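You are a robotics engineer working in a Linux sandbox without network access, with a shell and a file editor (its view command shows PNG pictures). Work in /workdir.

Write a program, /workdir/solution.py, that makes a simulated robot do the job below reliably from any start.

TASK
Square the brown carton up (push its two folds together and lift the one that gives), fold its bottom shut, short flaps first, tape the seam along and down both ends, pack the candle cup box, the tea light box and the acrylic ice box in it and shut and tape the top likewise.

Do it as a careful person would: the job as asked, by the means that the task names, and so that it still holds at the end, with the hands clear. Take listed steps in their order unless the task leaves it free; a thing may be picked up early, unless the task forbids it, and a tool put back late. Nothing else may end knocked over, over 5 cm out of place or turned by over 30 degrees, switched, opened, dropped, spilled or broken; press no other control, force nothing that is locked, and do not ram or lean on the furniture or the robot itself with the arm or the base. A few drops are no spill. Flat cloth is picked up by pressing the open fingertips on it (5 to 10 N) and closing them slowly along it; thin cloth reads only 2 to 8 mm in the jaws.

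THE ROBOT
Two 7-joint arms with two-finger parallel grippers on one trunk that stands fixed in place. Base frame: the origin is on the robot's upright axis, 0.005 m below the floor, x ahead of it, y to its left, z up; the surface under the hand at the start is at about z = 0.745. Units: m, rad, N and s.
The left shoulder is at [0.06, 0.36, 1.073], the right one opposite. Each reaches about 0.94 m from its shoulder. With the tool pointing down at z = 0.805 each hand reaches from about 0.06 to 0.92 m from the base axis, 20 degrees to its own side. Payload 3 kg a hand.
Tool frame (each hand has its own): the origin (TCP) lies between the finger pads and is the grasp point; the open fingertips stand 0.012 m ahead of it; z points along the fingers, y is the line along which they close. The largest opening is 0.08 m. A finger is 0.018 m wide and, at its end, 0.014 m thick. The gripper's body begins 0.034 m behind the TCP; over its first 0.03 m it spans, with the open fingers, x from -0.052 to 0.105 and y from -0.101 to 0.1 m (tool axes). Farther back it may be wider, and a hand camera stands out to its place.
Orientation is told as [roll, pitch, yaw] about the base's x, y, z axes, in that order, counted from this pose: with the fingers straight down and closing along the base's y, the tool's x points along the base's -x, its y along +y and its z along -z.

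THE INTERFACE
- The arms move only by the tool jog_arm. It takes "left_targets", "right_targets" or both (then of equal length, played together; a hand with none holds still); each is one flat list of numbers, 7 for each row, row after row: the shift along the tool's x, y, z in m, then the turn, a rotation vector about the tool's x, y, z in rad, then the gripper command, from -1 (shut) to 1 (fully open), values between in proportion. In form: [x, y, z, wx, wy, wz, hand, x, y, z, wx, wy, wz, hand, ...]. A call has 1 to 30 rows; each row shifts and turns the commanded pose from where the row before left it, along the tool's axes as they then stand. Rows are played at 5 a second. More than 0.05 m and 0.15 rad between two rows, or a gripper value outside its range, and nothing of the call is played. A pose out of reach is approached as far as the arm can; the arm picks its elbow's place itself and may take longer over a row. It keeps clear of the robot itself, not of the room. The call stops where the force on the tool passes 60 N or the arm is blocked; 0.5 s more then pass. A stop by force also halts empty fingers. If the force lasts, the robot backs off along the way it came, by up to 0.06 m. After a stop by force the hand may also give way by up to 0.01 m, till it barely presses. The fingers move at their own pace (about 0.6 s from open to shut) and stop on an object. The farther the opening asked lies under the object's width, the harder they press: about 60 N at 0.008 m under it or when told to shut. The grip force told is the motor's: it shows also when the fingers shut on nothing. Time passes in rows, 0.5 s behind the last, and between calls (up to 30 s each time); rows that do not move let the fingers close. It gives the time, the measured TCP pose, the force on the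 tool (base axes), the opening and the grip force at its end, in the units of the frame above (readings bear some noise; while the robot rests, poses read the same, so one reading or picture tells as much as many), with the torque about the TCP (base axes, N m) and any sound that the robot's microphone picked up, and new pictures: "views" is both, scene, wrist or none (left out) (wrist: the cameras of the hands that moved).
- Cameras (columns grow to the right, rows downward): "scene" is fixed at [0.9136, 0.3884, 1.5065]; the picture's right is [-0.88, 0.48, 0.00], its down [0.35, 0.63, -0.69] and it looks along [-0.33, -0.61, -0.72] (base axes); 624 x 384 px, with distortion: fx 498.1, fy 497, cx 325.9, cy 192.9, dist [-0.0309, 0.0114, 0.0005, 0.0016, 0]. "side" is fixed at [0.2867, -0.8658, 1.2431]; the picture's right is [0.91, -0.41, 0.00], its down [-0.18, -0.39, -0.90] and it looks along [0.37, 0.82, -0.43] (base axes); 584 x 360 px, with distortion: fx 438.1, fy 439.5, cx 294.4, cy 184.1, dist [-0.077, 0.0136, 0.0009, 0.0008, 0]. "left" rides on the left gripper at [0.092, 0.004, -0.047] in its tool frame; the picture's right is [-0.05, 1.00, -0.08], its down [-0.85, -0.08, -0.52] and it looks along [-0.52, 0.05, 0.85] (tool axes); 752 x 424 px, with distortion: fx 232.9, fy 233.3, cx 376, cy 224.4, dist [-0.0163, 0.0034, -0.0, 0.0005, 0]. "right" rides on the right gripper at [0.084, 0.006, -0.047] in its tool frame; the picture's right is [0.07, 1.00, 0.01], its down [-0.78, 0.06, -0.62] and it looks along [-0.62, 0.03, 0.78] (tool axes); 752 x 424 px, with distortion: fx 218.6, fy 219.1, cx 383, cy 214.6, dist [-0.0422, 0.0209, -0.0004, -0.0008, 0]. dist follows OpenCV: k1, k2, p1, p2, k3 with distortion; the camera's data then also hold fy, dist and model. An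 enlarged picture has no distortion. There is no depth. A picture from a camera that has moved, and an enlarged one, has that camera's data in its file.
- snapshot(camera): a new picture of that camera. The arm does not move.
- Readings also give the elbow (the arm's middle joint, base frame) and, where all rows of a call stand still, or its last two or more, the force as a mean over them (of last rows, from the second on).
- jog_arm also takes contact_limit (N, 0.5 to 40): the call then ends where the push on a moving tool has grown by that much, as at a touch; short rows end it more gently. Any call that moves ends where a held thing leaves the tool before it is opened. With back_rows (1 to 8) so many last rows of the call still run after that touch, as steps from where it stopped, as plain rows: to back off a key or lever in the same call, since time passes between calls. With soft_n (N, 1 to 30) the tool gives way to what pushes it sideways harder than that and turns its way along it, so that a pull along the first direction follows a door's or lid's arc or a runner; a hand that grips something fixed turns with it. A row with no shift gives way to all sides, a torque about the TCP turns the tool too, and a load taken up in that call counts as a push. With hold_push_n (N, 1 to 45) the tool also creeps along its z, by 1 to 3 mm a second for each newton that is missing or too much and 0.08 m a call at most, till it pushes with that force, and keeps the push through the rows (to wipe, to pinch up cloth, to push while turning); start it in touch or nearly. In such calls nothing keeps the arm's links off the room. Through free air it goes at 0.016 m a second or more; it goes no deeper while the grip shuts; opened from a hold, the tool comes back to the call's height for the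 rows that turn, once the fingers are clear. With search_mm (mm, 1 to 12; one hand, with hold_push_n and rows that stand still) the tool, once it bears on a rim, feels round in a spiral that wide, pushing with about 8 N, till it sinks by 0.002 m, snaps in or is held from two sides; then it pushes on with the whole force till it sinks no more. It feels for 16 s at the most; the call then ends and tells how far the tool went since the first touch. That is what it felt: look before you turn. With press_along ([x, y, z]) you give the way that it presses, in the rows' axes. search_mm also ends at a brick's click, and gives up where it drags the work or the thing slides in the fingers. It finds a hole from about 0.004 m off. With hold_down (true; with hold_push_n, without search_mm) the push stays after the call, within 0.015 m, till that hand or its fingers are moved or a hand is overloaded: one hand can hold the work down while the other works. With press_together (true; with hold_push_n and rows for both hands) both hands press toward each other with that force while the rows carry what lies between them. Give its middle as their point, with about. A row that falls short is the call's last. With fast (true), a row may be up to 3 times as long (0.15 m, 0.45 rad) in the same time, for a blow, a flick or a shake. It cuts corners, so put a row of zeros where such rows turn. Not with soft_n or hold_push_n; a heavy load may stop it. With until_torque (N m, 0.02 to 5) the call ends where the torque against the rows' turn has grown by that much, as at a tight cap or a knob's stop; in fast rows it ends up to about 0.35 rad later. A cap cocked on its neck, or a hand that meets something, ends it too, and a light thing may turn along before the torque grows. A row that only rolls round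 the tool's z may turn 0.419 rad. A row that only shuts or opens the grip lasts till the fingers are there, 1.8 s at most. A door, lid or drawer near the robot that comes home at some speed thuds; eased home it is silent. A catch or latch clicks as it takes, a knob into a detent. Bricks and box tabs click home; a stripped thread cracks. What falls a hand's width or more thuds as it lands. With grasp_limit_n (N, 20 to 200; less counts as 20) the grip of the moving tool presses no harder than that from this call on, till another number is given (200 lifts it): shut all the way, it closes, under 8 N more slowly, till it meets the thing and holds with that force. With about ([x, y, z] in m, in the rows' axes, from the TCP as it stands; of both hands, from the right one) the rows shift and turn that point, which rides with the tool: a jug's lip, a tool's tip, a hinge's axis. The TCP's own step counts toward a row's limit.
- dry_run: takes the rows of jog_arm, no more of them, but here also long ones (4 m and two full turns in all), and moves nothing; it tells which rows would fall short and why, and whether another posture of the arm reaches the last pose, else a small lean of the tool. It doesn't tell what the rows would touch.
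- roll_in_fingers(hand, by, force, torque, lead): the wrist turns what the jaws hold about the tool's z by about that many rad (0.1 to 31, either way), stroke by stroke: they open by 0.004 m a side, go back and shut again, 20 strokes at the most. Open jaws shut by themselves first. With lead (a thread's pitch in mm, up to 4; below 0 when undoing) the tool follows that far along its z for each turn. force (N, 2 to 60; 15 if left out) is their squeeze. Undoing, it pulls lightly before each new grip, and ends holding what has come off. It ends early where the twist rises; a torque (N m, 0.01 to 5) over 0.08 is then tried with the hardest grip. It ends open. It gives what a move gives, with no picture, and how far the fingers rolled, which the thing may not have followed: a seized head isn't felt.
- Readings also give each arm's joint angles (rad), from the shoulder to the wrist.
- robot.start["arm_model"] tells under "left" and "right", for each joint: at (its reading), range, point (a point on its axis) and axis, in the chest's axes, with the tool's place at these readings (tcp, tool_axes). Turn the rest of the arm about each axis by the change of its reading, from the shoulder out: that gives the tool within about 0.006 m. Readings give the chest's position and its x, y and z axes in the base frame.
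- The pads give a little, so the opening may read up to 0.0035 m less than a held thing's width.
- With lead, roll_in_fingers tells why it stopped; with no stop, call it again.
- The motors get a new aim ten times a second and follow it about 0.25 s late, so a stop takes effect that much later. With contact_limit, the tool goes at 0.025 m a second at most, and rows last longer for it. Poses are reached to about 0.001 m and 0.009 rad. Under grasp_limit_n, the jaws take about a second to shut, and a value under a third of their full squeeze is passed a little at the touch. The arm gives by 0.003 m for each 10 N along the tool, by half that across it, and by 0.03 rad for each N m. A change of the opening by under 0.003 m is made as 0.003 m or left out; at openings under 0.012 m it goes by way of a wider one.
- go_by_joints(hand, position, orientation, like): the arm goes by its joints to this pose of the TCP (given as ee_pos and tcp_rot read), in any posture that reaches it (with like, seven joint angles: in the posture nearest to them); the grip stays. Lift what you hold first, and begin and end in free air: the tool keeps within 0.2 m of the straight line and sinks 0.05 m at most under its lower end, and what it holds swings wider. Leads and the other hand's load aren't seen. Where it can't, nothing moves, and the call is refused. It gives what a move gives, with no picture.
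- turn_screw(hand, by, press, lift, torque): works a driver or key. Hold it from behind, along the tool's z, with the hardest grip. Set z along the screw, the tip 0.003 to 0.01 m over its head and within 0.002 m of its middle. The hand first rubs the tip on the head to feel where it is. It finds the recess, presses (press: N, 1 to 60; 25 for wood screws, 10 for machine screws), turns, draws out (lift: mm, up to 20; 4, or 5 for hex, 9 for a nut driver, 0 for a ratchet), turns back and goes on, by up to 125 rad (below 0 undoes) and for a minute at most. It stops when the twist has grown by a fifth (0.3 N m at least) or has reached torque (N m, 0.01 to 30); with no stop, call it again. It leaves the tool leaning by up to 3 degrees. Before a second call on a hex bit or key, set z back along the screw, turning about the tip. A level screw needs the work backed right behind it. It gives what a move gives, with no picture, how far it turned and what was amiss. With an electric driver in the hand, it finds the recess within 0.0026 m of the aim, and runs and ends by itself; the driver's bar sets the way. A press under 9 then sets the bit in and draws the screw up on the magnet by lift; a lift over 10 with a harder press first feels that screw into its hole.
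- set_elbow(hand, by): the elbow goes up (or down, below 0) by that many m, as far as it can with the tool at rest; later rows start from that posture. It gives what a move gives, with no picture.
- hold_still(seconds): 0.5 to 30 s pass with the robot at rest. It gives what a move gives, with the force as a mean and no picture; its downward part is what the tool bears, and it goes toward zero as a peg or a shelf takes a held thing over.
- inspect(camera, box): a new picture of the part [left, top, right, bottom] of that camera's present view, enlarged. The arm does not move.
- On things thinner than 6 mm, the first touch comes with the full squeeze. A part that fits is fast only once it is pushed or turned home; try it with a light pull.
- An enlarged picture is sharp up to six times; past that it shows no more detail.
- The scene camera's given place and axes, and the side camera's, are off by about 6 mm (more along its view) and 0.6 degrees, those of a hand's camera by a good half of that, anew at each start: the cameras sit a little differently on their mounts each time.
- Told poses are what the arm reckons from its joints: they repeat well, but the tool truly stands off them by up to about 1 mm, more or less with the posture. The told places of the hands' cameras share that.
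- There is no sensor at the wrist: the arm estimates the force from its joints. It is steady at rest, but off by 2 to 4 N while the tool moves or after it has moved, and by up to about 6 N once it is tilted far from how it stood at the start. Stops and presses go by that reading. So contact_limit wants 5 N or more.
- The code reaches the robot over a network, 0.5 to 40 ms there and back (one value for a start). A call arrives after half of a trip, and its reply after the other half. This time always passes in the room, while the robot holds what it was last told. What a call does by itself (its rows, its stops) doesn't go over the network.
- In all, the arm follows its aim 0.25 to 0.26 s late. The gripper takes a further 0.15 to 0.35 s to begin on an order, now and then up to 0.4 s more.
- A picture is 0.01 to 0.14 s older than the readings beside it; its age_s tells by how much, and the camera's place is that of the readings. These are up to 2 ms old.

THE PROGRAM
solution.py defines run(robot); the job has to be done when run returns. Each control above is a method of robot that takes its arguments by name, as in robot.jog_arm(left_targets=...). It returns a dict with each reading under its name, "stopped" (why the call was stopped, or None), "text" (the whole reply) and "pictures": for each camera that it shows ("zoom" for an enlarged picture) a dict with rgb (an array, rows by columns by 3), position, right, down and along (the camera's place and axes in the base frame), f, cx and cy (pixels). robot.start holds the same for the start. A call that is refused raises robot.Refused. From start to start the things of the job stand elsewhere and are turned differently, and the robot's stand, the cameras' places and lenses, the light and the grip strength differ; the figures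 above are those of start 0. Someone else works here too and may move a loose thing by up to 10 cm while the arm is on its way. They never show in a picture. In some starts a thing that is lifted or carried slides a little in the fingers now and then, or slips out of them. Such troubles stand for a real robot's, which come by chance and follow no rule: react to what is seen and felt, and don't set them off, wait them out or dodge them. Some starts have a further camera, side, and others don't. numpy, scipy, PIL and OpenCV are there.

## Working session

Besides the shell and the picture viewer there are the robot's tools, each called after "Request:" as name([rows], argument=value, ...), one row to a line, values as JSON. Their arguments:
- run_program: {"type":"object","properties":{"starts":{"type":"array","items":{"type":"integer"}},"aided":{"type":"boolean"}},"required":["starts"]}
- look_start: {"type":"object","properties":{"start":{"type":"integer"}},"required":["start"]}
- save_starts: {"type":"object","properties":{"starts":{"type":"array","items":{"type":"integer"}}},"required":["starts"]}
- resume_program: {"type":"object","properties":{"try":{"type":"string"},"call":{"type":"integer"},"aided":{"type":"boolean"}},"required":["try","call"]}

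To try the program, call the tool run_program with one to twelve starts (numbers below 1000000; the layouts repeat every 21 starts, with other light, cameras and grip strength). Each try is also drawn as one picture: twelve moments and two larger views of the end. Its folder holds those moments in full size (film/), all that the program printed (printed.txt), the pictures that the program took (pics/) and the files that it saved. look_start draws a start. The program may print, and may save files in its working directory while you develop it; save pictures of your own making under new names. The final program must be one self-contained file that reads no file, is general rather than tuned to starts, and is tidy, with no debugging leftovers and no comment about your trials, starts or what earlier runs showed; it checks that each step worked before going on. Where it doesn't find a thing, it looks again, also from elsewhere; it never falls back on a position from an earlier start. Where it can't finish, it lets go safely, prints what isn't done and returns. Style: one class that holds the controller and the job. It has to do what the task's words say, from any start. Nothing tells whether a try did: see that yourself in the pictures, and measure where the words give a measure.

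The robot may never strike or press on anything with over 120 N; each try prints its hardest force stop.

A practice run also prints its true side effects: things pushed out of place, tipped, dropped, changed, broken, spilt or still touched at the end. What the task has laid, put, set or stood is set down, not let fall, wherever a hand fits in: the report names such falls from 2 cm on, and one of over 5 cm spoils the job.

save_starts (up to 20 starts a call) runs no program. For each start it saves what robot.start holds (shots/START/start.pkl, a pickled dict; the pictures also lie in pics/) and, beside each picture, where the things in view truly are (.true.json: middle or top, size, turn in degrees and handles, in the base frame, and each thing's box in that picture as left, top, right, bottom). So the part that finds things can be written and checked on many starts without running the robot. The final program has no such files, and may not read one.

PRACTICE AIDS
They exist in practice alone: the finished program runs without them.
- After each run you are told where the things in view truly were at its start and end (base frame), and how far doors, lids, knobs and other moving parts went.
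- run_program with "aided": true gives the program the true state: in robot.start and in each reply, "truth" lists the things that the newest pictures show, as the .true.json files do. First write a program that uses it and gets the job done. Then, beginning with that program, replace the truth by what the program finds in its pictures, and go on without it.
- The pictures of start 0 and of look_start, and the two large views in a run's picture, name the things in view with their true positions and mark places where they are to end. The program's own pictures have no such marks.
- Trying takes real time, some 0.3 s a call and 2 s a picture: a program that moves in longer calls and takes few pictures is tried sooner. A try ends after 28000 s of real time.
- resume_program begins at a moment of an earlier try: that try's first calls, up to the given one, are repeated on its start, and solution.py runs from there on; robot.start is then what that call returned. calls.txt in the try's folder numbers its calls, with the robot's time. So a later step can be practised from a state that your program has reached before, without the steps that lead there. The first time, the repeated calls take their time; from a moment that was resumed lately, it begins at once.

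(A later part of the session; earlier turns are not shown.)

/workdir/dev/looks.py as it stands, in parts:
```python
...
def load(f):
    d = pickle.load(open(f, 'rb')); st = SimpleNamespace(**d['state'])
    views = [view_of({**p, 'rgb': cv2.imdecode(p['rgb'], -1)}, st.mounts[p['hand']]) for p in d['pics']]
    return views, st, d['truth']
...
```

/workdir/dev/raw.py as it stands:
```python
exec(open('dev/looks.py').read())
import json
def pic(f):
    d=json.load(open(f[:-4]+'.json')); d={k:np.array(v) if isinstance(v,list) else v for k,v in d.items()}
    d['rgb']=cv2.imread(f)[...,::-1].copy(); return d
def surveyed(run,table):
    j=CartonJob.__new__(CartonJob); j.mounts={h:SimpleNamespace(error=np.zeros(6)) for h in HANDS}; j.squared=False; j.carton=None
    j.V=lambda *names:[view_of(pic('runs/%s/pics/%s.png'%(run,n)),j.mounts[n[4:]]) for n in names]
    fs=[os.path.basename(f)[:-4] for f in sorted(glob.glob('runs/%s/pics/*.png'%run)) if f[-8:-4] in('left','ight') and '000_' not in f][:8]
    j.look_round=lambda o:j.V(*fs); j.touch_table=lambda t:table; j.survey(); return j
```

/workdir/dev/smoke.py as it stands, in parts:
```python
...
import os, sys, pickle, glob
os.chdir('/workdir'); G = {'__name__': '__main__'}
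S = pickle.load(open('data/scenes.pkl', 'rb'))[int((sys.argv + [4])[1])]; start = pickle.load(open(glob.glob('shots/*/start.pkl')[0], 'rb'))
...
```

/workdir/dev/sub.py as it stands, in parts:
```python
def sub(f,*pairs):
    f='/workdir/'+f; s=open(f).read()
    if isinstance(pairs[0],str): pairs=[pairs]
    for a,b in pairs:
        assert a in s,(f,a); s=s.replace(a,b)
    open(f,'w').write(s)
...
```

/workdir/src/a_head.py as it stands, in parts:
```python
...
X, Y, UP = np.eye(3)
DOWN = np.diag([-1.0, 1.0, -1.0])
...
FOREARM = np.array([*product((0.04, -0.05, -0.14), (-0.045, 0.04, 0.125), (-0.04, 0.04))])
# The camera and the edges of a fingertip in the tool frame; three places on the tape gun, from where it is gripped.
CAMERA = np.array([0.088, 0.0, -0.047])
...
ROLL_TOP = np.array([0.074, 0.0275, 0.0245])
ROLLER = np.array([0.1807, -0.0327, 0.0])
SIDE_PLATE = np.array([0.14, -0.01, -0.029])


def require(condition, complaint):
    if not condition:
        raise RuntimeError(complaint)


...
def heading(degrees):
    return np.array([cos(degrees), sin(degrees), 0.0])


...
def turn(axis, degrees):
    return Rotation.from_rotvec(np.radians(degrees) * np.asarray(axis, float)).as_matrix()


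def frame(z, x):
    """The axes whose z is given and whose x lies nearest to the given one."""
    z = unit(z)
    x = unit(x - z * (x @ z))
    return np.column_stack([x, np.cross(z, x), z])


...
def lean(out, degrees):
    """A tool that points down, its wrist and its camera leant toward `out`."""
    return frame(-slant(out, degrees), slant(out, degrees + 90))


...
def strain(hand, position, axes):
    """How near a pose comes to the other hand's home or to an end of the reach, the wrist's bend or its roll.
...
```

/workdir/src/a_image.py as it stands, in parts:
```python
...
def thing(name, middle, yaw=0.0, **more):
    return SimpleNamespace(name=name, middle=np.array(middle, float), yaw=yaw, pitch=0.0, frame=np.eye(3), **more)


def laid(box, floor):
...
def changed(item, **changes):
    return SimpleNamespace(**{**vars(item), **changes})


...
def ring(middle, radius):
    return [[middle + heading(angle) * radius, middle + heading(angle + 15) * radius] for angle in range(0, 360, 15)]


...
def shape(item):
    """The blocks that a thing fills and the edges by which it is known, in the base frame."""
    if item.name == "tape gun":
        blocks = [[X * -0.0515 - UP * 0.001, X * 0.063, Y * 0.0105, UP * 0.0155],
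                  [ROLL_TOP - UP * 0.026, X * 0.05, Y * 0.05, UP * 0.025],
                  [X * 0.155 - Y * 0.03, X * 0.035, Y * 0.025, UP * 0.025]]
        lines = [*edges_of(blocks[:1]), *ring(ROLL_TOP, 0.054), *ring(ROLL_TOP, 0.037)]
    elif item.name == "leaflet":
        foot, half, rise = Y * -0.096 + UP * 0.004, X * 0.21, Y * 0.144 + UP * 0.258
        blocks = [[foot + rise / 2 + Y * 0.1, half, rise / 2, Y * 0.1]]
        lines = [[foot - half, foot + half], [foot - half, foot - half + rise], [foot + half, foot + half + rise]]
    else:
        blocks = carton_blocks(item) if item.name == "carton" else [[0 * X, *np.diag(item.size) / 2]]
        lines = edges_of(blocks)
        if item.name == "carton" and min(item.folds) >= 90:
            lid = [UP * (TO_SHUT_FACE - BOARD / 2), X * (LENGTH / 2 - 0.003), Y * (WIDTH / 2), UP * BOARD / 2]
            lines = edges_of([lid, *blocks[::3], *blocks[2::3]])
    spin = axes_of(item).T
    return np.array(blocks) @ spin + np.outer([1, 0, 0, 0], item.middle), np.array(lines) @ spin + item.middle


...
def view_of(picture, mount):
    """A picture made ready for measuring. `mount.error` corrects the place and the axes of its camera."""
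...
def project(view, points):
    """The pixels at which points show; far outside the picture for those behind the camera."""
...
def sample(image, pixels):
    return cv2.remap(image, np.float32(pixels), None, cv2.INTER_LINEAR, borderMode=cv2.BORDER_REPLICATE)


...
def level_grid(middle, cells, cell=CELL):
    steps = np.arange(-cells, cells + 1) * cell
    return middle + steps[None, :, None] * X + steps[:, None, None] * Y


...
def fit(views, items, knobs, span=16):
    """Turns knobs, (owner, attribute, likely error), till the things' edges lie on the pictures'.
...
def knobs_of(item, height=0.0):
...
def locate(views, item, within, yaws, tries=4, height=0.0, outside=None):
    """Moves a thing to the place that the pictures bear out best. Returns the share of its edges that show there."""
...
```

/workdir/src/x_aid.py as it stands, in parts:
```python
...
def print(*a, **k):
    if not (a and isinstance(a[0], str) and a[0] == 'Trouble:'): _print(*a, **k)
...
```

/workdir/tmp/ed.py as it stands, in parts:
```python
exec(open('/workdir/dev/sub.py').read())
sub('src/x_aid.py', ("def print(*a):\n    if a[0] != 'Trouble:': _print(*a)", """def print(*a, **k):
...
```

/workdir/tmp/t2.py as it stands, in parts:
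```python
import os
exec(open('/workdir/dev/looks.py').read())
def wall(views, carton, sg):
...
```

View /workdir/tmp/a.png

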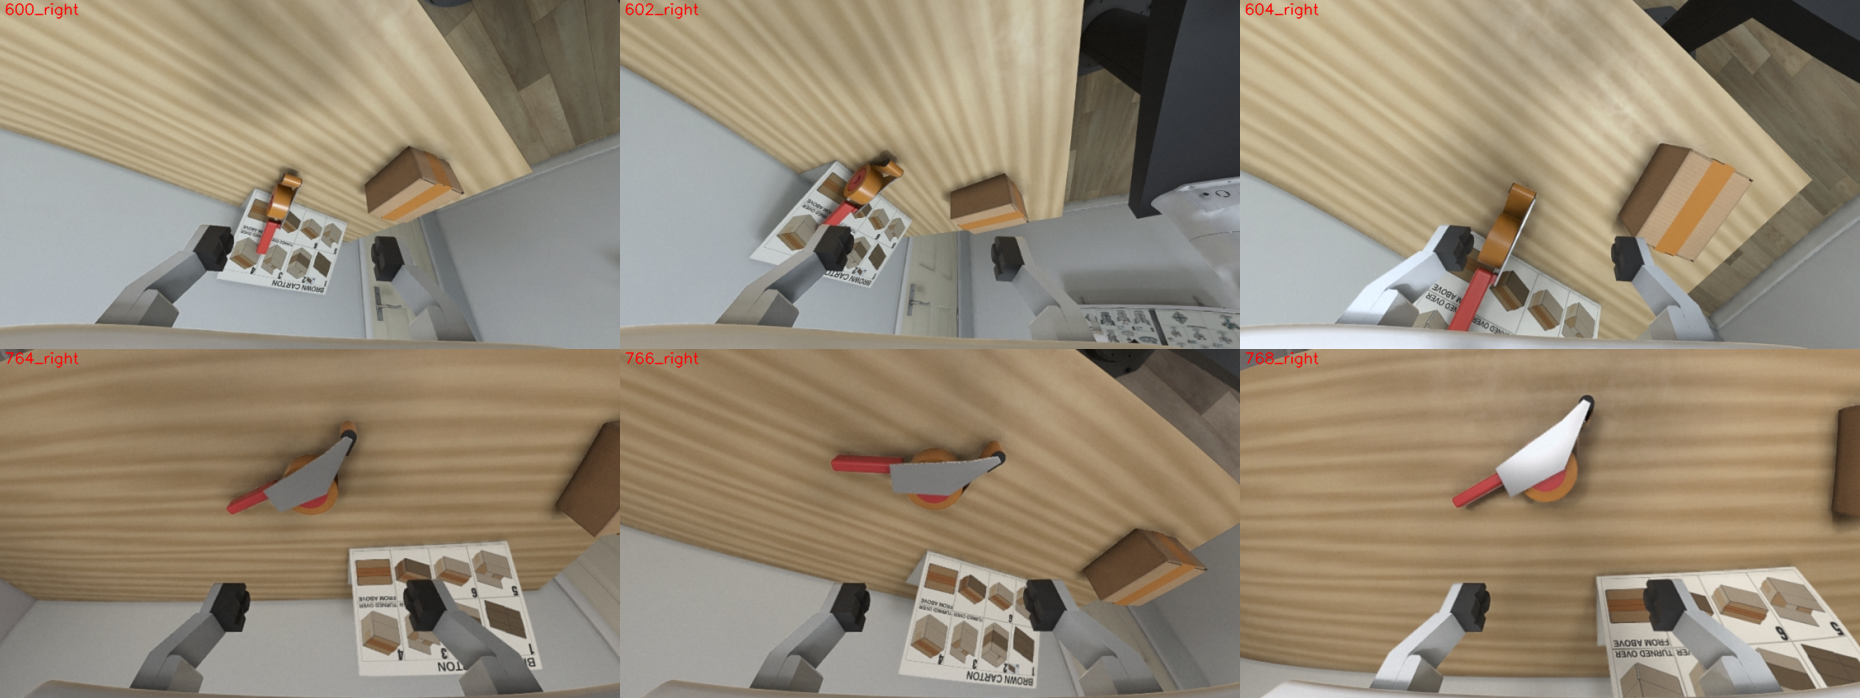

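```bash
cd /workdir; cat dev/looks.py; cat > tmp/r.py <<'E'
exec(open('dev/raw.py').read())
j=surveyed('125_start143',0.7302)
V=j.V('768_right','764_right','766_right')
print(j.gun)
ims=[]
for v in V[:2]:
  for z in (0.788,0.7745):
    g=level_grid(np.array([0.46,-0.62,z]),400,0.0005)
    ims.append(sample(v.picture['rgb'],project(v,g))[::-1,:,::-1])
cv2.imwrite('tmp/a.png',np.hstack(ims[:2]))
pickle.dump({h:m.error for h,m in j.mounts.items()},open('tmp/m143.pkl','wb'))
E
OMP_NUM_THREADS=2 python3 tmp/r.py
```

```text
import glob, pickle, sys, re
src = ''.join(open(f).read() for f in sorted(glob.glob('/workdir/src/[a-x]_*.py')))
exec(compile(src, 'all', 'exec'))
def load(f):
    d = pickle.load(open(f, 'rb')); st = SimpleNamespace(**d['state'])
    views = [view_of({**p, 'rgb': cv2.imdecode(p['rgb'], -1)}, st.mounts[p['hand']]) for p in d['pics']]
    return views, st, d['truth']
def tagged(pattern, tag):
    for log in sorted(glob.glob('/workdir/runs/%s/log.txt' % pattern)):
        for l in open(log):
            m = re.match(r'(\d+) %s' % tag, l)
            if m:
                f = log.replace('log.txt', 'look_%s.pkl' % m.group(1))
                if os.path.exists(f): yield f, l
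def true_folds(c, truth):
    out = np.full(4, np.nan)
    for k, v in truth.items():
        if 'flap' in k and v['centre'][2] > c.middle[2]:
            w = k.split()[2]; wall = truth.get('brown carton' if w == 'front' else 'brown carton %s wall' % w) or v
            d = np.array(wall['centre']) - c.middle
            a, b = np.linalg.solve(np.array([heading(c.yaw), heading(c.yaw + c.angle)])[:, :2].T, d[:2])
            out[(1 if b > 0 else 3) if w in ('front', 'back') else (0 if a > 0 else 2)] = v['now']
    return out
namespace(name='tape gun', middle=array([ 0.4835, -0.5332,  0.7592]), yaw=np.float64(53.503284439147286), pitch=0.0, frame=array([[1., 0., 0.],
       [0., 1., 0.],
       [0., 0., 1.]]))
```

View /workdir/tmp/a.png

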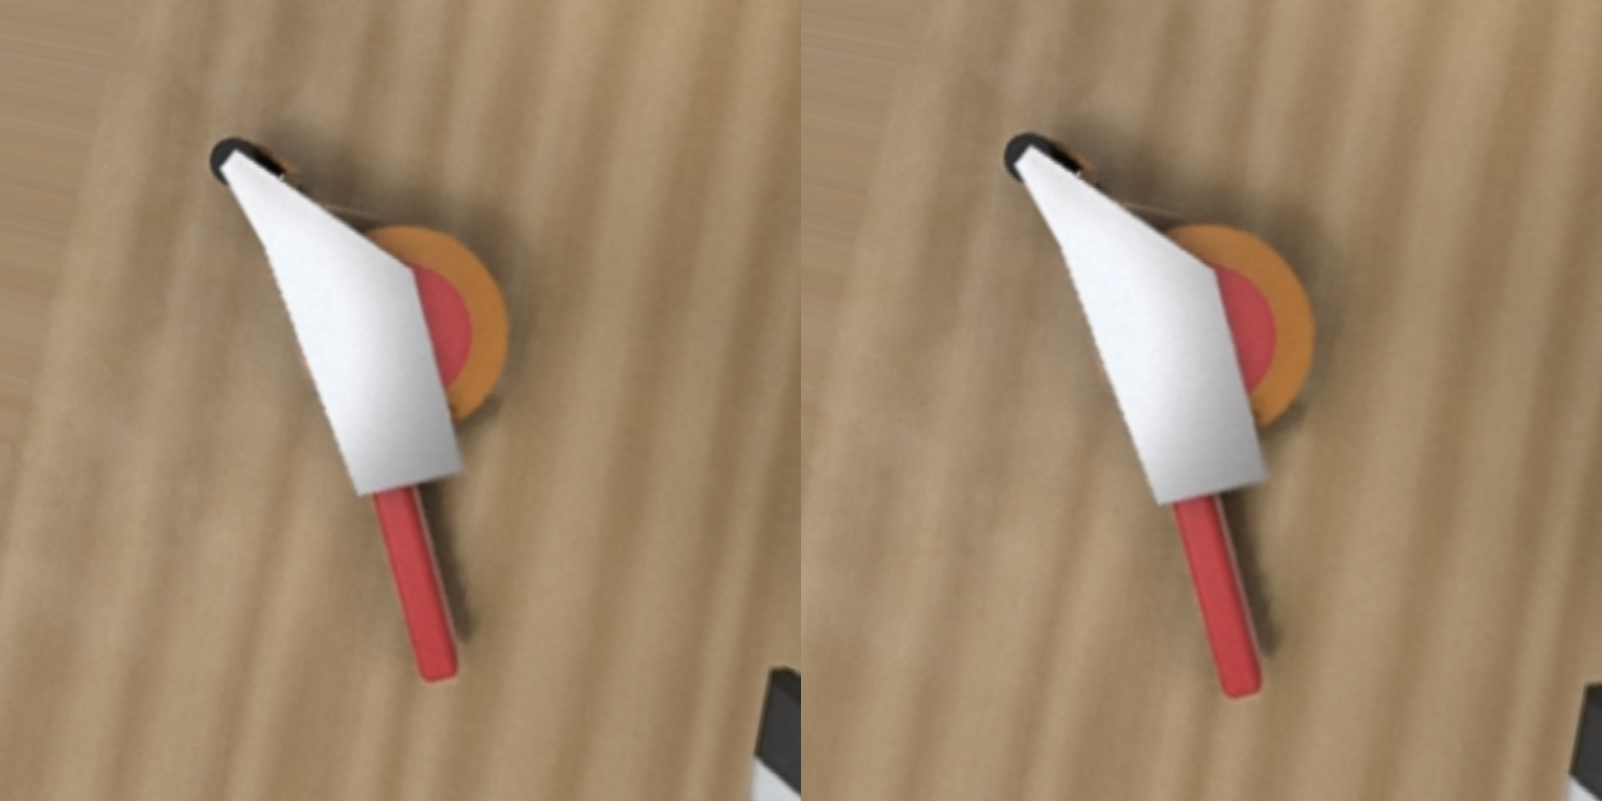

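```bash
cd /workdir; cat dev/sub.py; cp -r src old/src_ctx20a; cat > tmp/e.py <<'E'
exec(open('dev/sub.py').read())
sub('a_head','''SIDE_PLATE = np.array([0.14, -0.01, -0.029])
''','''SIDE_PLATE = np.array([0.14, -0.01, -0.029])
HANDLE_END = np.array([-0.101, 0.0, 0.0])
# A gun that has flipped in a fall looks like its mirror image with the side plate, of these corners, on top.
MIRROR = np.array([1.0, -1.0, 1.0])
PLATE = np.array([(x, y, 0.029) for x, y in ((-0.001, -0.012), (-0.001, 0.042), (0.1045, 0.041), (0.182, -0.033),
                                             (0.174, -0.042), (0.128, -0.029))])
''')
sub('a_head','three places on the tape gun','four places on the tape gun')
sub('a_image','''    return SimpleNamespace(name=name, middle=np.array(middle, float), yaw=yaw, pitch=0.0, frame=np.eye(3), **more)
''','''    return SimpleNamespace(name=name, middle=np.array(middle, float), yaw=yaw, pitch=0.0, frame=np.eye(3),
                           flipped=False, **more)
''')
sub('a_image','''*ring(ROLL_TOP, 0.037)]
''','''*ring(ROLL_TOP, 0.037)]
        if item.flipped:
            lines = [line for line in lines if line[0] @ X < 0 or np.min(line @ Y) > 0.038]
            blocks, lines = blocks * MIRROR, [*lines, *zip(PLATE, np.roll(PLATE, 1, axis=0))] * MIRROR
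''')
E
python3 tmp/e.py
python3 - <<'E'
p='/workdir/dev/looks.py'; s=open(p).read()
s=s.replace("    views = [view_of","    for i in [st.gun, st.carton, st.leaflet, st.gun_home, *st.boxes]:\n        if i: vars(i).setdefault('flipped', False)\n    views = [view_of",1); open(p,'w').write(s)
E
cat > tmp/r.py <<'E'
exec(open('dev/raw.py').read())
M={h:SimpleNamespace(error=e) for h,e in pickle.load(open('tmp/m143.pkl','rb')).items()}
V=[view_of(pic('runs/125_start143/pics/%s.png'%n),M[n[4:]]) for n in ('768_right','764_right','766_right')]
for v in V:
  for fl in (False,True):
    g=changed(thing('tape gun',[0.48,-0.53,0.7592],53),flipped=fl)
    print(fl, round(locate([v],g,0.22,np.arange(-180,180,3)),2), g.middle, g.yaw)
print(fit(V,[g],knobs_of(g)),g.middle,g.yaw)
for roll in (-6,-3,0,3,6):
  h=changed(g,frame=turn(heading(g.yaw),roll)); print(roll,fit(V,[h],knobs_of(h,0.005)+[(h,'pitch',3)]),h.middle,h.yaw,h.pitch)
ims=[]
for v in V:
  im=cv2.resize(v.picture['rgb'][...,::-1],None,fx=3,fy=3)
  for l in project(v,shape(g)[1])*3+1: cv2.line(im,tuple(map(int,l[0])),tuple(map(int,l[1])),(0,255,0),1)
  c=(project(v,g.middle+heading(g.yaw)*0.04)*3).astype(int); ims.append(cv2.getRectSubPix(im,(660,480),tuple(map(float,c))))
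cv2.imwrite('tmp/a.png',np.hstack(ims))
E
OMP_NUM_THREADS=2 python3 tmp/r.py
```

```text
def sub(f,*pairs):
    f='/workdir/'+f; s=open(f).read()
    if isinstance(pairs[0],str): pairs=[pairs]
    for a,b in pairs:
        assert a in s,(f,a); s=s.replace(a,b)
    open(f,'w').write(s)
def cut(f,a,b,new):
    f='/workdir/'+f; s=open(f).read(); i=s.index(a); k=s.index(b,i) if b else len(s)
    open(f,'w').write(s[:i]+new+s[k:])
False 0.3 [ 0.3984 -0.538   0.7592] -58.25323726819861
True 0.3 [ 0.3984 -0.538   0.7592] -58.25323726819861
False 0.31 [ 0.3959 -0.546   0.7592] -49.43578215351136
True 0.31 [ 0.3959 -0.546   0.7592] -49.43578215351136
False 0.33 [ 0.4072 -0.5285  0.7592] -64.21310109313868
True 0.33 [ 0.4072 -0.5285  0.7592] -64.21310109313868
0.24391875182530007 [ 0.4072 -0.5294  0.7592] -64.65470686075392
-6 0.273807939389015 [ 0.3975 -0.5337  0.7747] -61.49052399206589 1.1021585090349078
-3 0.2558333134810748 [ 0.4027 -0.5313  0.7642] -64.0119035990346 -1.4842411015289787
0 0.2732989654783696 [ 0.405  -0.5292  0.7629] -65.6460816669317 -0.5225462885225218
3 0.27877606376438424 [ 0.4054 -0.5289  0.7609] -65.33373634240046 -0.036366416027493714
6 0.2727139984308264 [ 0.4061 -0.5286  0.7589] -64.94166117349222 0.34917031881527266Traceback (most recent call last):
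  File "/workdir/tmp/e.py", line 2, in <module>
    sub('a_head','''SIDE_PLATE = np.array([0.14, -0.01, -0.029])
    ~~~^^^^^^^^^^^^^^^^^^^^^^^^^^^^^^^^^^^^^^^^^^^^^^^^^^^^^^^^^
    ''','''SIDE_PLATE = np.array([0.14, -0.01, -0.029])
    ^^^^^^^^^^^^^^^^^^^^^^^^^^^^^^^^^^^^^^^^^^^^^^^^^^^
    ...<4 lines>...
                                                 (0.174, -0.042), (0.128, -0.029))])
                                                 ^^^^^^^^^^^^^^^^^^^^^^^^^^^^^^^^^^^
    ''')
    ^^^^
  File "<string>", line 2, in sub
FileNotFoundError: [Errno 2] No such file or directory: '/workdir/a_head'
```

View /workdir/tmp/a.png

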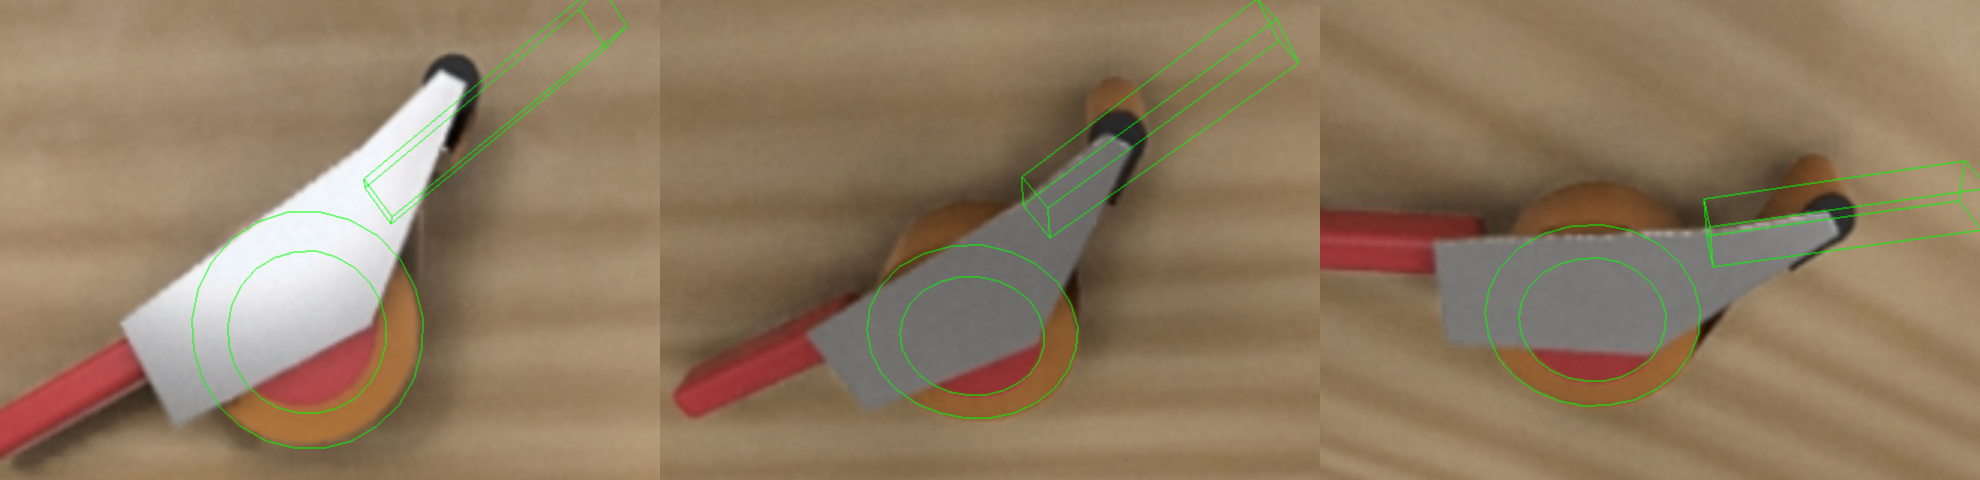

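```bash
cd /workdir; sed -i "s#f='/workdir/'+f#f='/workdir/'+(f if '/' in f else 'src/%s.py'%f)#" dev/sub.py; python3 tmp/e.py && OMP_NUM_THREADS=2 python3 tmp/r.py
```

```text
False 0.3 [ 0.3984 -0.538   0.7592] -58.25323726819861
True 0.69 [ 0.4531 -0.6643  0.7592] 104.79667823783474
False 0.31 [ 0.3959 -0.546   0.7592] -49.43578215351136
True 0.63 [ 0.4531 -0.6622  0.7592] 103.3099419389235
False 0.33 [ 0.4072 -0.5285  0.7592] -64.21310109313868
True 0.66 [ 0.4529 -0.6623  0.7592] 102.70318950825092
0.5250622487738191 [ 0.4533 -0.6629  0.7592] 103.97177852875342
-6 0.6344457917532181 [ 0.4544 -0.6612  0.7578] 104.03309840811532 -2.01972011720169
-3 0.6542876187540395 [ 0.4535 -0.6615  0.7585] 104.24194957865451 -2.5763941695419517
0 0.6517762396193728 [ 0.4526 -0.6618  0.7592] 104.66587488808715 -3.239521244163276
3 0.5946331276541273 [ 0.4518 -0.6624  0.7601] 105.35931705187419 -4.142610716263131
6 0.5354407976647871 [ 0.4506 -0.6626  0.7622] 105.94202103563615 -5.727348498844841
```

View /workdir/tmp/a.png

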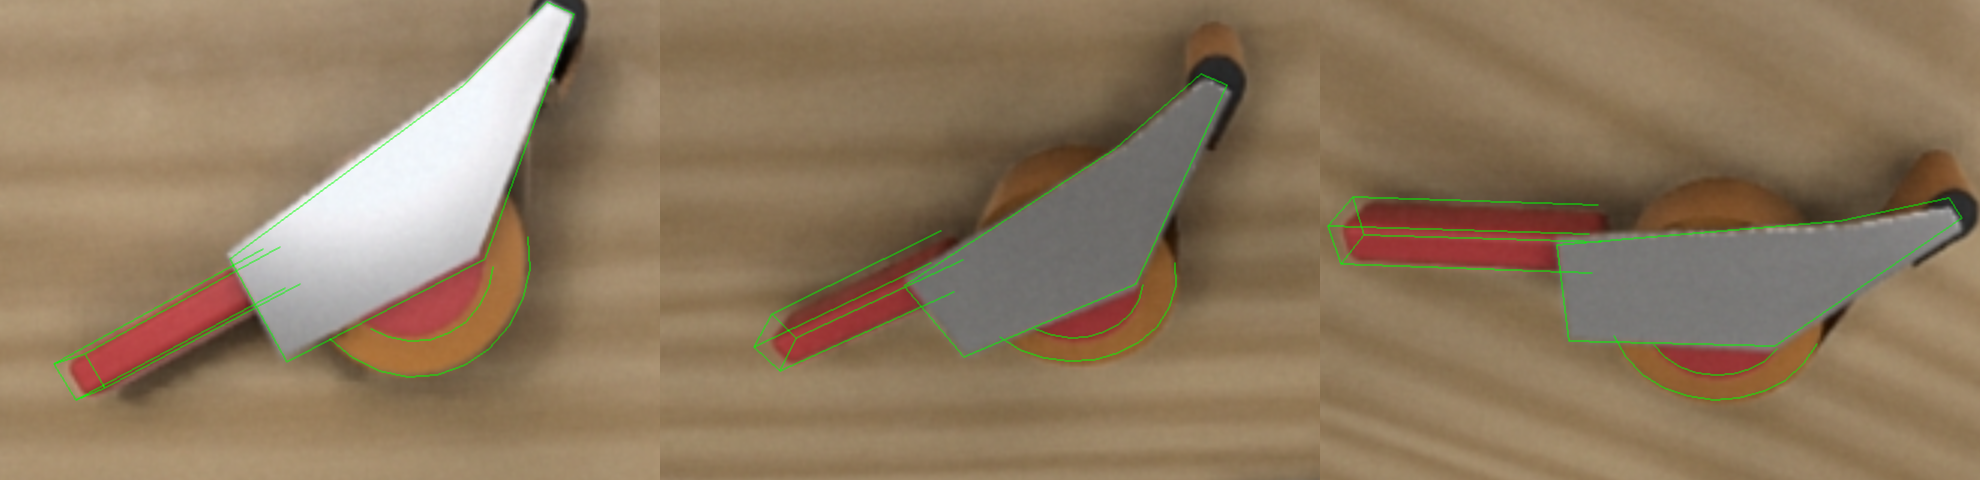

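```bash
cd /workdir; cat > tmp/r2.py <<'E'
exec(open('dev/raw.py').read())
M={h:SimpleNamespace(error=e) for h,e in pickle.load(open('tmp/m143.pkl','rb')).items()}
V=[view_of(pic('runs/125_start143/pics/%s.png'%n),M[n[4:]]) for n in ('768_right','764_right','766_right','760_right')]
g=changed(thing('tape gun',[0.4535,-0.6615,0.7585],104.2),flipped=True,pitch=-2.6,frame=turn(heading(104),-3))
me=sys.modules['__main__']
K=[(me,'PLATE',np.outer(np.eye(6)[i],a)*0.004) for i in range(6) for a in (X,Y)]+[(me,'PLATE',np.outer(np.ones(6),UP)*0.003)]
for _ in range(3): print(fit(V,[g],knobs_of(g,0.005)+[(g,'pitch',3)]+K),g.middle,g.yaw,g.pitch)
print(PLATE)
E
OMP_NUM_THREADS=2 python3 tmp/r2.py; cat src/f_open.py src/g_flaps.py
```

```text
0.7631146122827662 [ 0.4538 -0.6618  0.7583] 104.77244929954536 -2.904346692885124
0.7661103769822014 [ 0.4537 -0.6618  0.7583] 104.82721149323761 -2.951338625202636
0.7652887621795481 [ 0.4537 -0.6618  0.7583] 104.82721149323761 -2.951338625202659
[[-0.0003 -0.0148  0.0296]
 [-0.0007  0.0407  0.0296]
 [ 0.1027  0.0414  0.0296]
 [ 0.1824 -0.0274  0.0296]
 [ 0.1748 -0.0377  0.0296]
 [ 0.1296 -0.027   0.0296]]
    # ------------------------------------------------------------------ squaring the carton up

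    def lay_out(self):
        """Draws the flat carton toward its place till both hands have room to open it."""
        carton, blocks = self.carton, blocks_of(self.others(self.carton))
        self.find(carton)
        for wanted in (0.03, 0.02, 0.012, 0.008, 0.004, 0):
            spare = [room(*way, blocks) for stage in OPENING for way in opening(carton, *stage).items()]
            spare.append(most_room(self.ways_to_raise(changed(carton, angle=35), 0.02), 0, blocks))
            if min(spare) > wanted or near(carton, self.work.flat, 0.012, 5):
                return
            self.slide(carton, self.work.flat)
        raise RuntimeError("the carton does not slide")

    def open_up(self):
        """Pushes the carton's two folds together and lifts the one that gives."""
        if self.carton.angle > 15 and most_room(self.ways_to_raise(self.carton, 0.02), 0, []) > -0.015:
            return
        self.lay_out()
        stages = [opening(self.carton, *stage) for stage in OPENING]
        self.approach(self.carton, {hand: raised(pose, 0.06) for hand, pose in stages[0].items()})
        self.move({hand: raised(pose, 0.012) for hand, pose in stages[0].items()}, speed=0.08)
        self.settle()
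        self.aim = {hand: self.pose(hand) for hand in HANDS}
        self.move(*stages[:2], speed=0.03)
        self.carton.angle = 35.0
        for stage in stages[2:4]:
            self.move(stage, speed=0.015)
        self.move(*stages[4:], speed=0.04, spin=0.25)
        self.log("opened")
        self.wait(SETTING)
        self.move(*stages[:5:-1], *(opening(self.carton, angle, -0.004, 12, 25) for angle in (35, 25)),
                  speed=0.04, spin=0.25)
        self.move({hand: (position + axes[:, 0] * 0.02 + UP * 0.04,)
                   for hand, (position, axes) in self.aim.items()}, speed=0.1)
        self.find(self.carton)
        require(self.carton.angle > 15, "the carton stays flat")

    def stand_up(self):
        """Lifts the half open carton by a bottom flap, and stands it on its top flaps."""
        carton = self.carton
        if not carton.lying:
            return
        self.open_up()
        hand, before = min(self.ways_to_raise(carton, 0.04), key=lambda way: toil(*way, []))
        pose, goal = dict(raising(carton))[hand], self.upended(carton)
        self.make_way(hand)
        self.approach(carton, {hand: raised(back_from(pose, 0.08), 0.05)})
        self.follow({hand: [raised(before, -0.02), raised(pose, -0.02), raised(pose, 0.005)]}, speed=0.1)
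        self.shut_on_flaps([hand], lift=0.18)
        self.move({hand: dangling(pose, carton, goal, 0.06)}, speed=0.12)
        self.log("hanging")
        self.move({hand: dangling(pose, carton, goal, 0)}, speed=0.04)
        vars(carton).update(vars(goal))
        self.let_go([hand])
        self.find_carton()

    def shear(self):
        """Works the carton past square by its short flaps, so that it springs back to square."""
        carton = self.carton
        goal = changed(self.upended(carton), angle=90.0)
        beyond = 135 if carton.angle < 90 else 70
        self.pinch(held_flaps(carton, False), 5 - np.mean(carton.folds[::2]), 10)
        self.move(bending(held_flaps(carton, False), 25, 0.03), speed=0.1)
        for start, end, seconds in ((carton.angle, beyond, SETTING), (beyond, 90, 0.5)):
            states = [changed(goal, angle=angle) for angle in np.linspace(start, end, 12)]
            self.move(*(bending(held_flaps(state, False), 25, 0.03) for state in states), speed=0.1, spin=0.45)
            self.wait(seconds)
        self.move(bending(held_flaps(goal, False), 12, 0.001), speed=0.05)
        vars(carton).update(vars(goal))
        self.let_go(HANDS)
        self.find_carton()
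        require(abs(carton.angle - 90) < 3, "the carton does not stay square")
        self.squared = True

    # ------------------------------------------------------------------ flaps

    def shut_on_flaps(self, hands, lift=0.0):
        self.settle(hands, SHUT)
        self.shift(hands, UP * lift)
        require(all(0.0012 < self.gap(hand) < 0.006 for hand in hands), "a flap is not in the fingers")

    def pinch(self, flaps, splay, tilt):
        """Takes hold of flaps that are splayed so far, and brings them to the hands' tilt."""
        poses = {hand: (*on_flap(*flap, splay, tilt), jaws(0.026 + 0.001 * abs(tilt - splay)))
                 for hand, flap in flaps.items()}
        self.approach(self.carton, {hand: back_from(pose, 0.07) for hand, pose in poses.items()})
        self.move(poses, speed=0.08)
        self.move({hand: (*on_flap(*flap, tilt), jaws(0.02)) for hand, flap in flaps.items()}, speed=0.05)
        self.shut_on_flaps(flaps)

    def let_go(self, hands, opening=0.04):
        self.settle(hands, jaws(opening))
        self.withdraw(hands, 0.06)

    def splay(self, long):
        """Bends two opposite flaps outward till they stay there."""
        flaps, folds = held_flaps(self.carton, long), self.carton.folds[int(long)::2]
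        if max(folds) < -25:
            return
        self.pinch(flaps, 0, 35 if long else 22)
        self.move(*(bending(flaps, *stage) for stage in SPLAYING), speed=0.1, spin=0.5)
        self.carton.folds[int(long)::2] = -52
        self.let_go(HANDS)
        self.find_carton()
        require(max(self.carton.folds[int(long)::2]) < -25, "the flaps do not stay out")

    def swivel(self, long):
        """Turns the carton till its long or its short walls face the hands."""
        by = wrap(self.work.yaws[long] - self.carton.yaw + 60, 180) - 60
        self.draw_by_flap(changed(self.carton, middle=self.work.place + UP * self.carton.middle[2],
                                  yaw=self.carton.yaw + by))

    def draw_by_flap(self, goal):
        """Slides and turns the carton to a goal by its near flap."""
        carton = self.carton
        flaps = swivelling(carton, goal.middle, goal.yaw - carton.yaw)
        splay = -carton.folds[flap_index(carton, near_flap(carton))]
        tilt = np.clip(splay, 0, 20)
        self.make_way("left")
        self.pinch({"left": flaps[0]}, splay, tilt)
        self.move(*(bending({"left": flap}, tilt, 0.001) for flap in flaps), speed=0.08, spin=0.5)
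        vars(carton).update(vars(goal))
        self.let_go(["left"])
        self.find_carton()
        require(near(carton, goal, 0.02, 6), "the carton does not follow")

    def push_in(self, outs, deepest):
        """Pushes flaps in, and holds them till their creases have set."""
        self.move(pushing(self.carton, outs, -62), speed=0.1)
        self.move(*(pushing(self.carton, outs, fold) for fold in np.linspace(-55, deepest, 20)), speed=0.045)
        self.log("pushed")
        self.wait(SETTING)
        self.move(*(pushing(self.carton, outs, fold) for fold in (90, 75, 60, 45)), speed=0.04)
        self.withdraw(outs, 0.06)

    def fold_short_flaps(self, deepest):
        """Folds both at once, so that each hand holds the carton against the other."""
        carton, outs = self.carton, sides(self.carton, False)
        self.approach(carton, pushing(carton, outs, -62, 0.05))
        self.push_in(outs, deepest)
        carton.folds[::2] = deepest / 2
        self.find_carton()
        require(min(carton.folds[::2]) > 35, "a short flap stands up again")

    def fold_last_flap(self):
        """One hand braces the carton at its folded long flap while the other one pushes the second in."""
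        carton, outs = self.carton, sides(self.carton, True)
        pusher, holder = sorted(HANDS, key=lambda hand: carton.folds[flap_index(carton, outs[hand])])
        down, flap = bracing(carton, holder), {pusher: outs[pusher]}
        self.approach(carton, {holder: raised(down[0], 0.03), **pushing(carton, flap, -62, 0.05)})
        self.follow({holder: down}, speed=0.05)
        self.log("braced")
        self.push_in(flap, 100)
        self.follow({holder: down[::-1]}, speed=0.04)
        carton.folds[1::2] = 50
        self.find_carton()
        require(min(carton.folds[1::2]) > 33, "a long flap stands up again")

    def trap_short_flaps(self):
        """The right hand holds the short flaps shut while the left one rolls the far long flap over them. Then the
        right one presses that flap home, so that it keeps them down."""
        carton, out = self.carton, far_side(self.carton)
        index = flap_index(carton, out)
        rest = min(carton.folds[index], 45)
        before = trapping(carton, rest, 0.07, 0.04)
        self.approach(carton, {**before, "left": (*raised(before["left"], 0.05), jaws(0.036))})
        self.move(before, trapping(carton, rest, 0.07), speed=0.08)
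        self.shut_on_flaps(["left"])
        self.move(*(trapping(carton, fold, -0.003) for fold in np.linspace(rest, 40, 10)), trapping(carton, 45, 0.02),
                  trapping(carton, 63, 0.06), speed=0.06, spin=0.5)
        down = pressing(carton, out)
        self.follow({"right": [raised(down[2], 0.025), down[2]]}, speed=0.06)
        self.let_go(["left"], 0.014)
        self.log("handed over")
        self.follow({"right": down[3:]}, speed=0.04)
        self.wait(SETTING)
        self.follow({"right": down[::-1]}, speed=0.04)
        carton.folds[::2], carton.folds[index] = 85, 50
        self.find_carton()
        require(carton.folds[index] > 36, "the long flap does not stay over the short ones")

    def clasp(self, turned, height, lift):
        """Takes the carton between the fingertips of both hands, and lifts it."""
        carton, outs = self.carton, sides(self.carton, True)
        self.approach(carton, {hand: (carton.middle + slant(out, 35) * 0.22, lean(out, 25), OPEN)
                               for hand, out in outs.items()})
        self.move(*(clasping(carton, height + over, turned, -away)
                    for over, away in ((0.17, 0.06), (0.06, 0.04), (0, 0.03))))
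        self.settle()
        self.aim = {hand: self.pose(hand) for hand in HANDS}
        free = self.force("left") - self.force("right")
        self.move(clasping(carton, height, turned, SQUEEZE), speed=0.04)
        self.move(clasping(carton, height + lift, turned, SQUEEZE), speed=0.07)
        self.log("clasped", (self.force("left") - self.force("right") - free) @ outs["left"])
        require((self.force("left") - self.force("right") - free) @ outs["left"] > 5, "the carton is not clasped")

    def bring_carton(self, place):
        """Brings the squared carton to a place, turned as the work wants it."""
        carton, long = self.carton, abs(wrap(self.carton.yaw, 180)) < 45
        goal = changed(carton, middle=np.r_[place[:2], carton.middle[2]],
                       yaw=carton.yaw + wrap(self.work.yaws[long] - carton.yaw, 180))
        if near(carton, goal, 0.02, 6):
            return
        if min(carton.folds) < 20:
            return self.draw_by_flap(goal)
        turned = 2 * carton.lower_fold
        self.clasp(turned, 0.02, 0.015)
        self.move(*(clasping(step, 0.035, turned, SQUEEZE) for step in between(carton, goal)),
                  *(clasping(goal, 0.021, turned, squeeze) for squeeze in (SQUEEZE, -0.03)), speed=0.05, spin=0.3)
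        self.move(clasping(goal, 0.19, turned, -0.06))
        vars(carton).update(vars(goal))
        self.find_carton()

    def restore_carton(self):
        self.bring_carton(self.work.place)

    def turn_over(self):
        """Turns the carton between both hands onto its shut bottom."""
        carton = changed(self.carton)
        if carton.lower_fold:
            return
        self.clasp(0, 0, 0.06)
        self.move(*(clasping(carton, 0.06, turned, SQUEEZE) for turned in range(6, 181, 6)),
                  clasping(carton, -0.035, 180, SQUEEZE), speed=0.07)
        self.move(clasping(carton, -0.05, 180, SQUEEZE), speed=0.025, contact_limit=8)
        self.log("turned")
        vars(self.carton).update(vars(self.standing(carton.middle, carton.yaw, True)))
        self.work.room_ahead = NOWHERE
        self.move(clasping(carton, -0.047, 180, -0.03), speed=0.06)
        self.move(clasping(carton, 0.17, 180, -0.06))
        self.find_carton()

    def shows_inside(self, box):
        views, carton = self.find(self.carton), self.carton
        inside = changed(box, middle=carton.middle, yaw=carton.yaw, size=(LENGTH, WIDTH, 2 * SHORT_HINGE))
        return tinted(views, inside) > 0.08

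    def set_in(self, box):
        """Sets a box crosswise into the carton, at any depth that lets the flaps shut."""
        offset, height, roll, *pitches = PACKING[box.name]
        self.clear_away(box, self.work.room_ahead, pitches)
        along = heading(wrap(self.carton.yaw - 90, 180) + 90)
        middle = np.r_[(self.carton.middle + along * offset)[:2], self.table + height]
        goals = [changed(box, middle=middle, yaw=bearing(along) + by, frame=turn(np.cross(along, UP), roll))
                 for by in (90, -90)]
        goal, over = self.take(box, goals, pitches), 0.095 if roll else 0.06
        self.approach(self.carton, {self.load.hand: raised(self.holding(goal), over + 0.04)})
        self.set_down(goal, over, slack=0.08 - height)

    def pack(self, name):
        """Packs a box, unless an attempt that was cut short has left it in the carton."""
        box = next(box for box in self.boxes if box.name == name)
        if not ((box is self.slipped or near(box, self.carton, 0.06, 360)) and self.shows_inside(box)):
            self.set_in(box)
        self.boxes = [other for other in self.boxes if other is not box]
```

```bash
cd /workdir; cat > tmp/r.py <<'E'
exec(open('dev/looks.py').read())
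T=0.743; res=[]
for x,y,a,tilt in product((0.45,0.5,0.53,0.56),(0.0,0.04,0.08,0.12),(-100,-110,-120,-130),(30,45)):
    P=np.array([x,y,T+0.45]); out=heading(a); F=frame(out,-UP); side=heading(a-90)
    R=[strain('right',P+out*d,F@DOWN) for d in (0,0.1)]
    L=[strain('left',P+UP*(0.101+d),lean(o,0)) for d in (0,0.06) for o in (out,-out)]
    K=strain('left',P+side*0.2+UP*0.15,lean(side,tilt))
    res.append((max(R+L+[K]),x,y,a,tilt,np.round(R+L+[K],2)))
for r in sorted(res,key=first)[:10]: print(r)
E
python3 tmp/r.py
```

```text
(np.float64(0.967039884476529), 0.56, 0.12, -110, 30, array([0.95, 0.96, 0.97, 0.89, 0.97, 0.95, 0.8 ]))
(np.float64(0.967039884476529), 0.56, 0.12, -110, 45, array([0.95, 0.96, 0.97, 0.89, 0.97, 0.95, 0.8 ]))
(np.float64(0.9697163234311761), 0.53, 0.12, -110, 30, array([0.96, 0.96, 0.97, 0.86, 0.97, 0.92, 0.8 ]))
(np.float64(0.9697163234311761), 0.53, 0.12, -110, 45, array([0.96, 0.96, 0.97, 0.86, 0.97, 0.92, 0.8 ]))
(np.float64(0.9738901765883803), 0.56, 0.08, -110, 30, array([0.96, 0.97, 0.97, 0.91, 0.97, 0.97, 0.81]))
(np.float64(0.9738901765883803), 0.56, 0.08, -110, 45, array([0.96, 0.97, 0.97, 0.91, 0.97, 0.97, 0.81]))
(np.float64(0.976805341505683), 0.53, 0.08, -110, 30, array([0.96, 0.96, 0.98, 0.88, 0.98, 0.94, 0.81]))
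(np.float64(0.976805341505683), 0.53, 0.08, -110, 45, array([0.96, 0.96, 0.98, 0.88, 0.98, 0.94, 0.81]))
(np.float64(0.9800085929573072), 0.5, 0.08, -110, 30, array([0.96, 0.96, 0.98, 0.85, 0.98, 0.92, 0.82]))
(np.float64(0.9800085929573072), 0.5, 0.08, -110, 45, array([0.96, 0.96, 0.98, 0.85, 0.98, 0.92, 0.82]))
```

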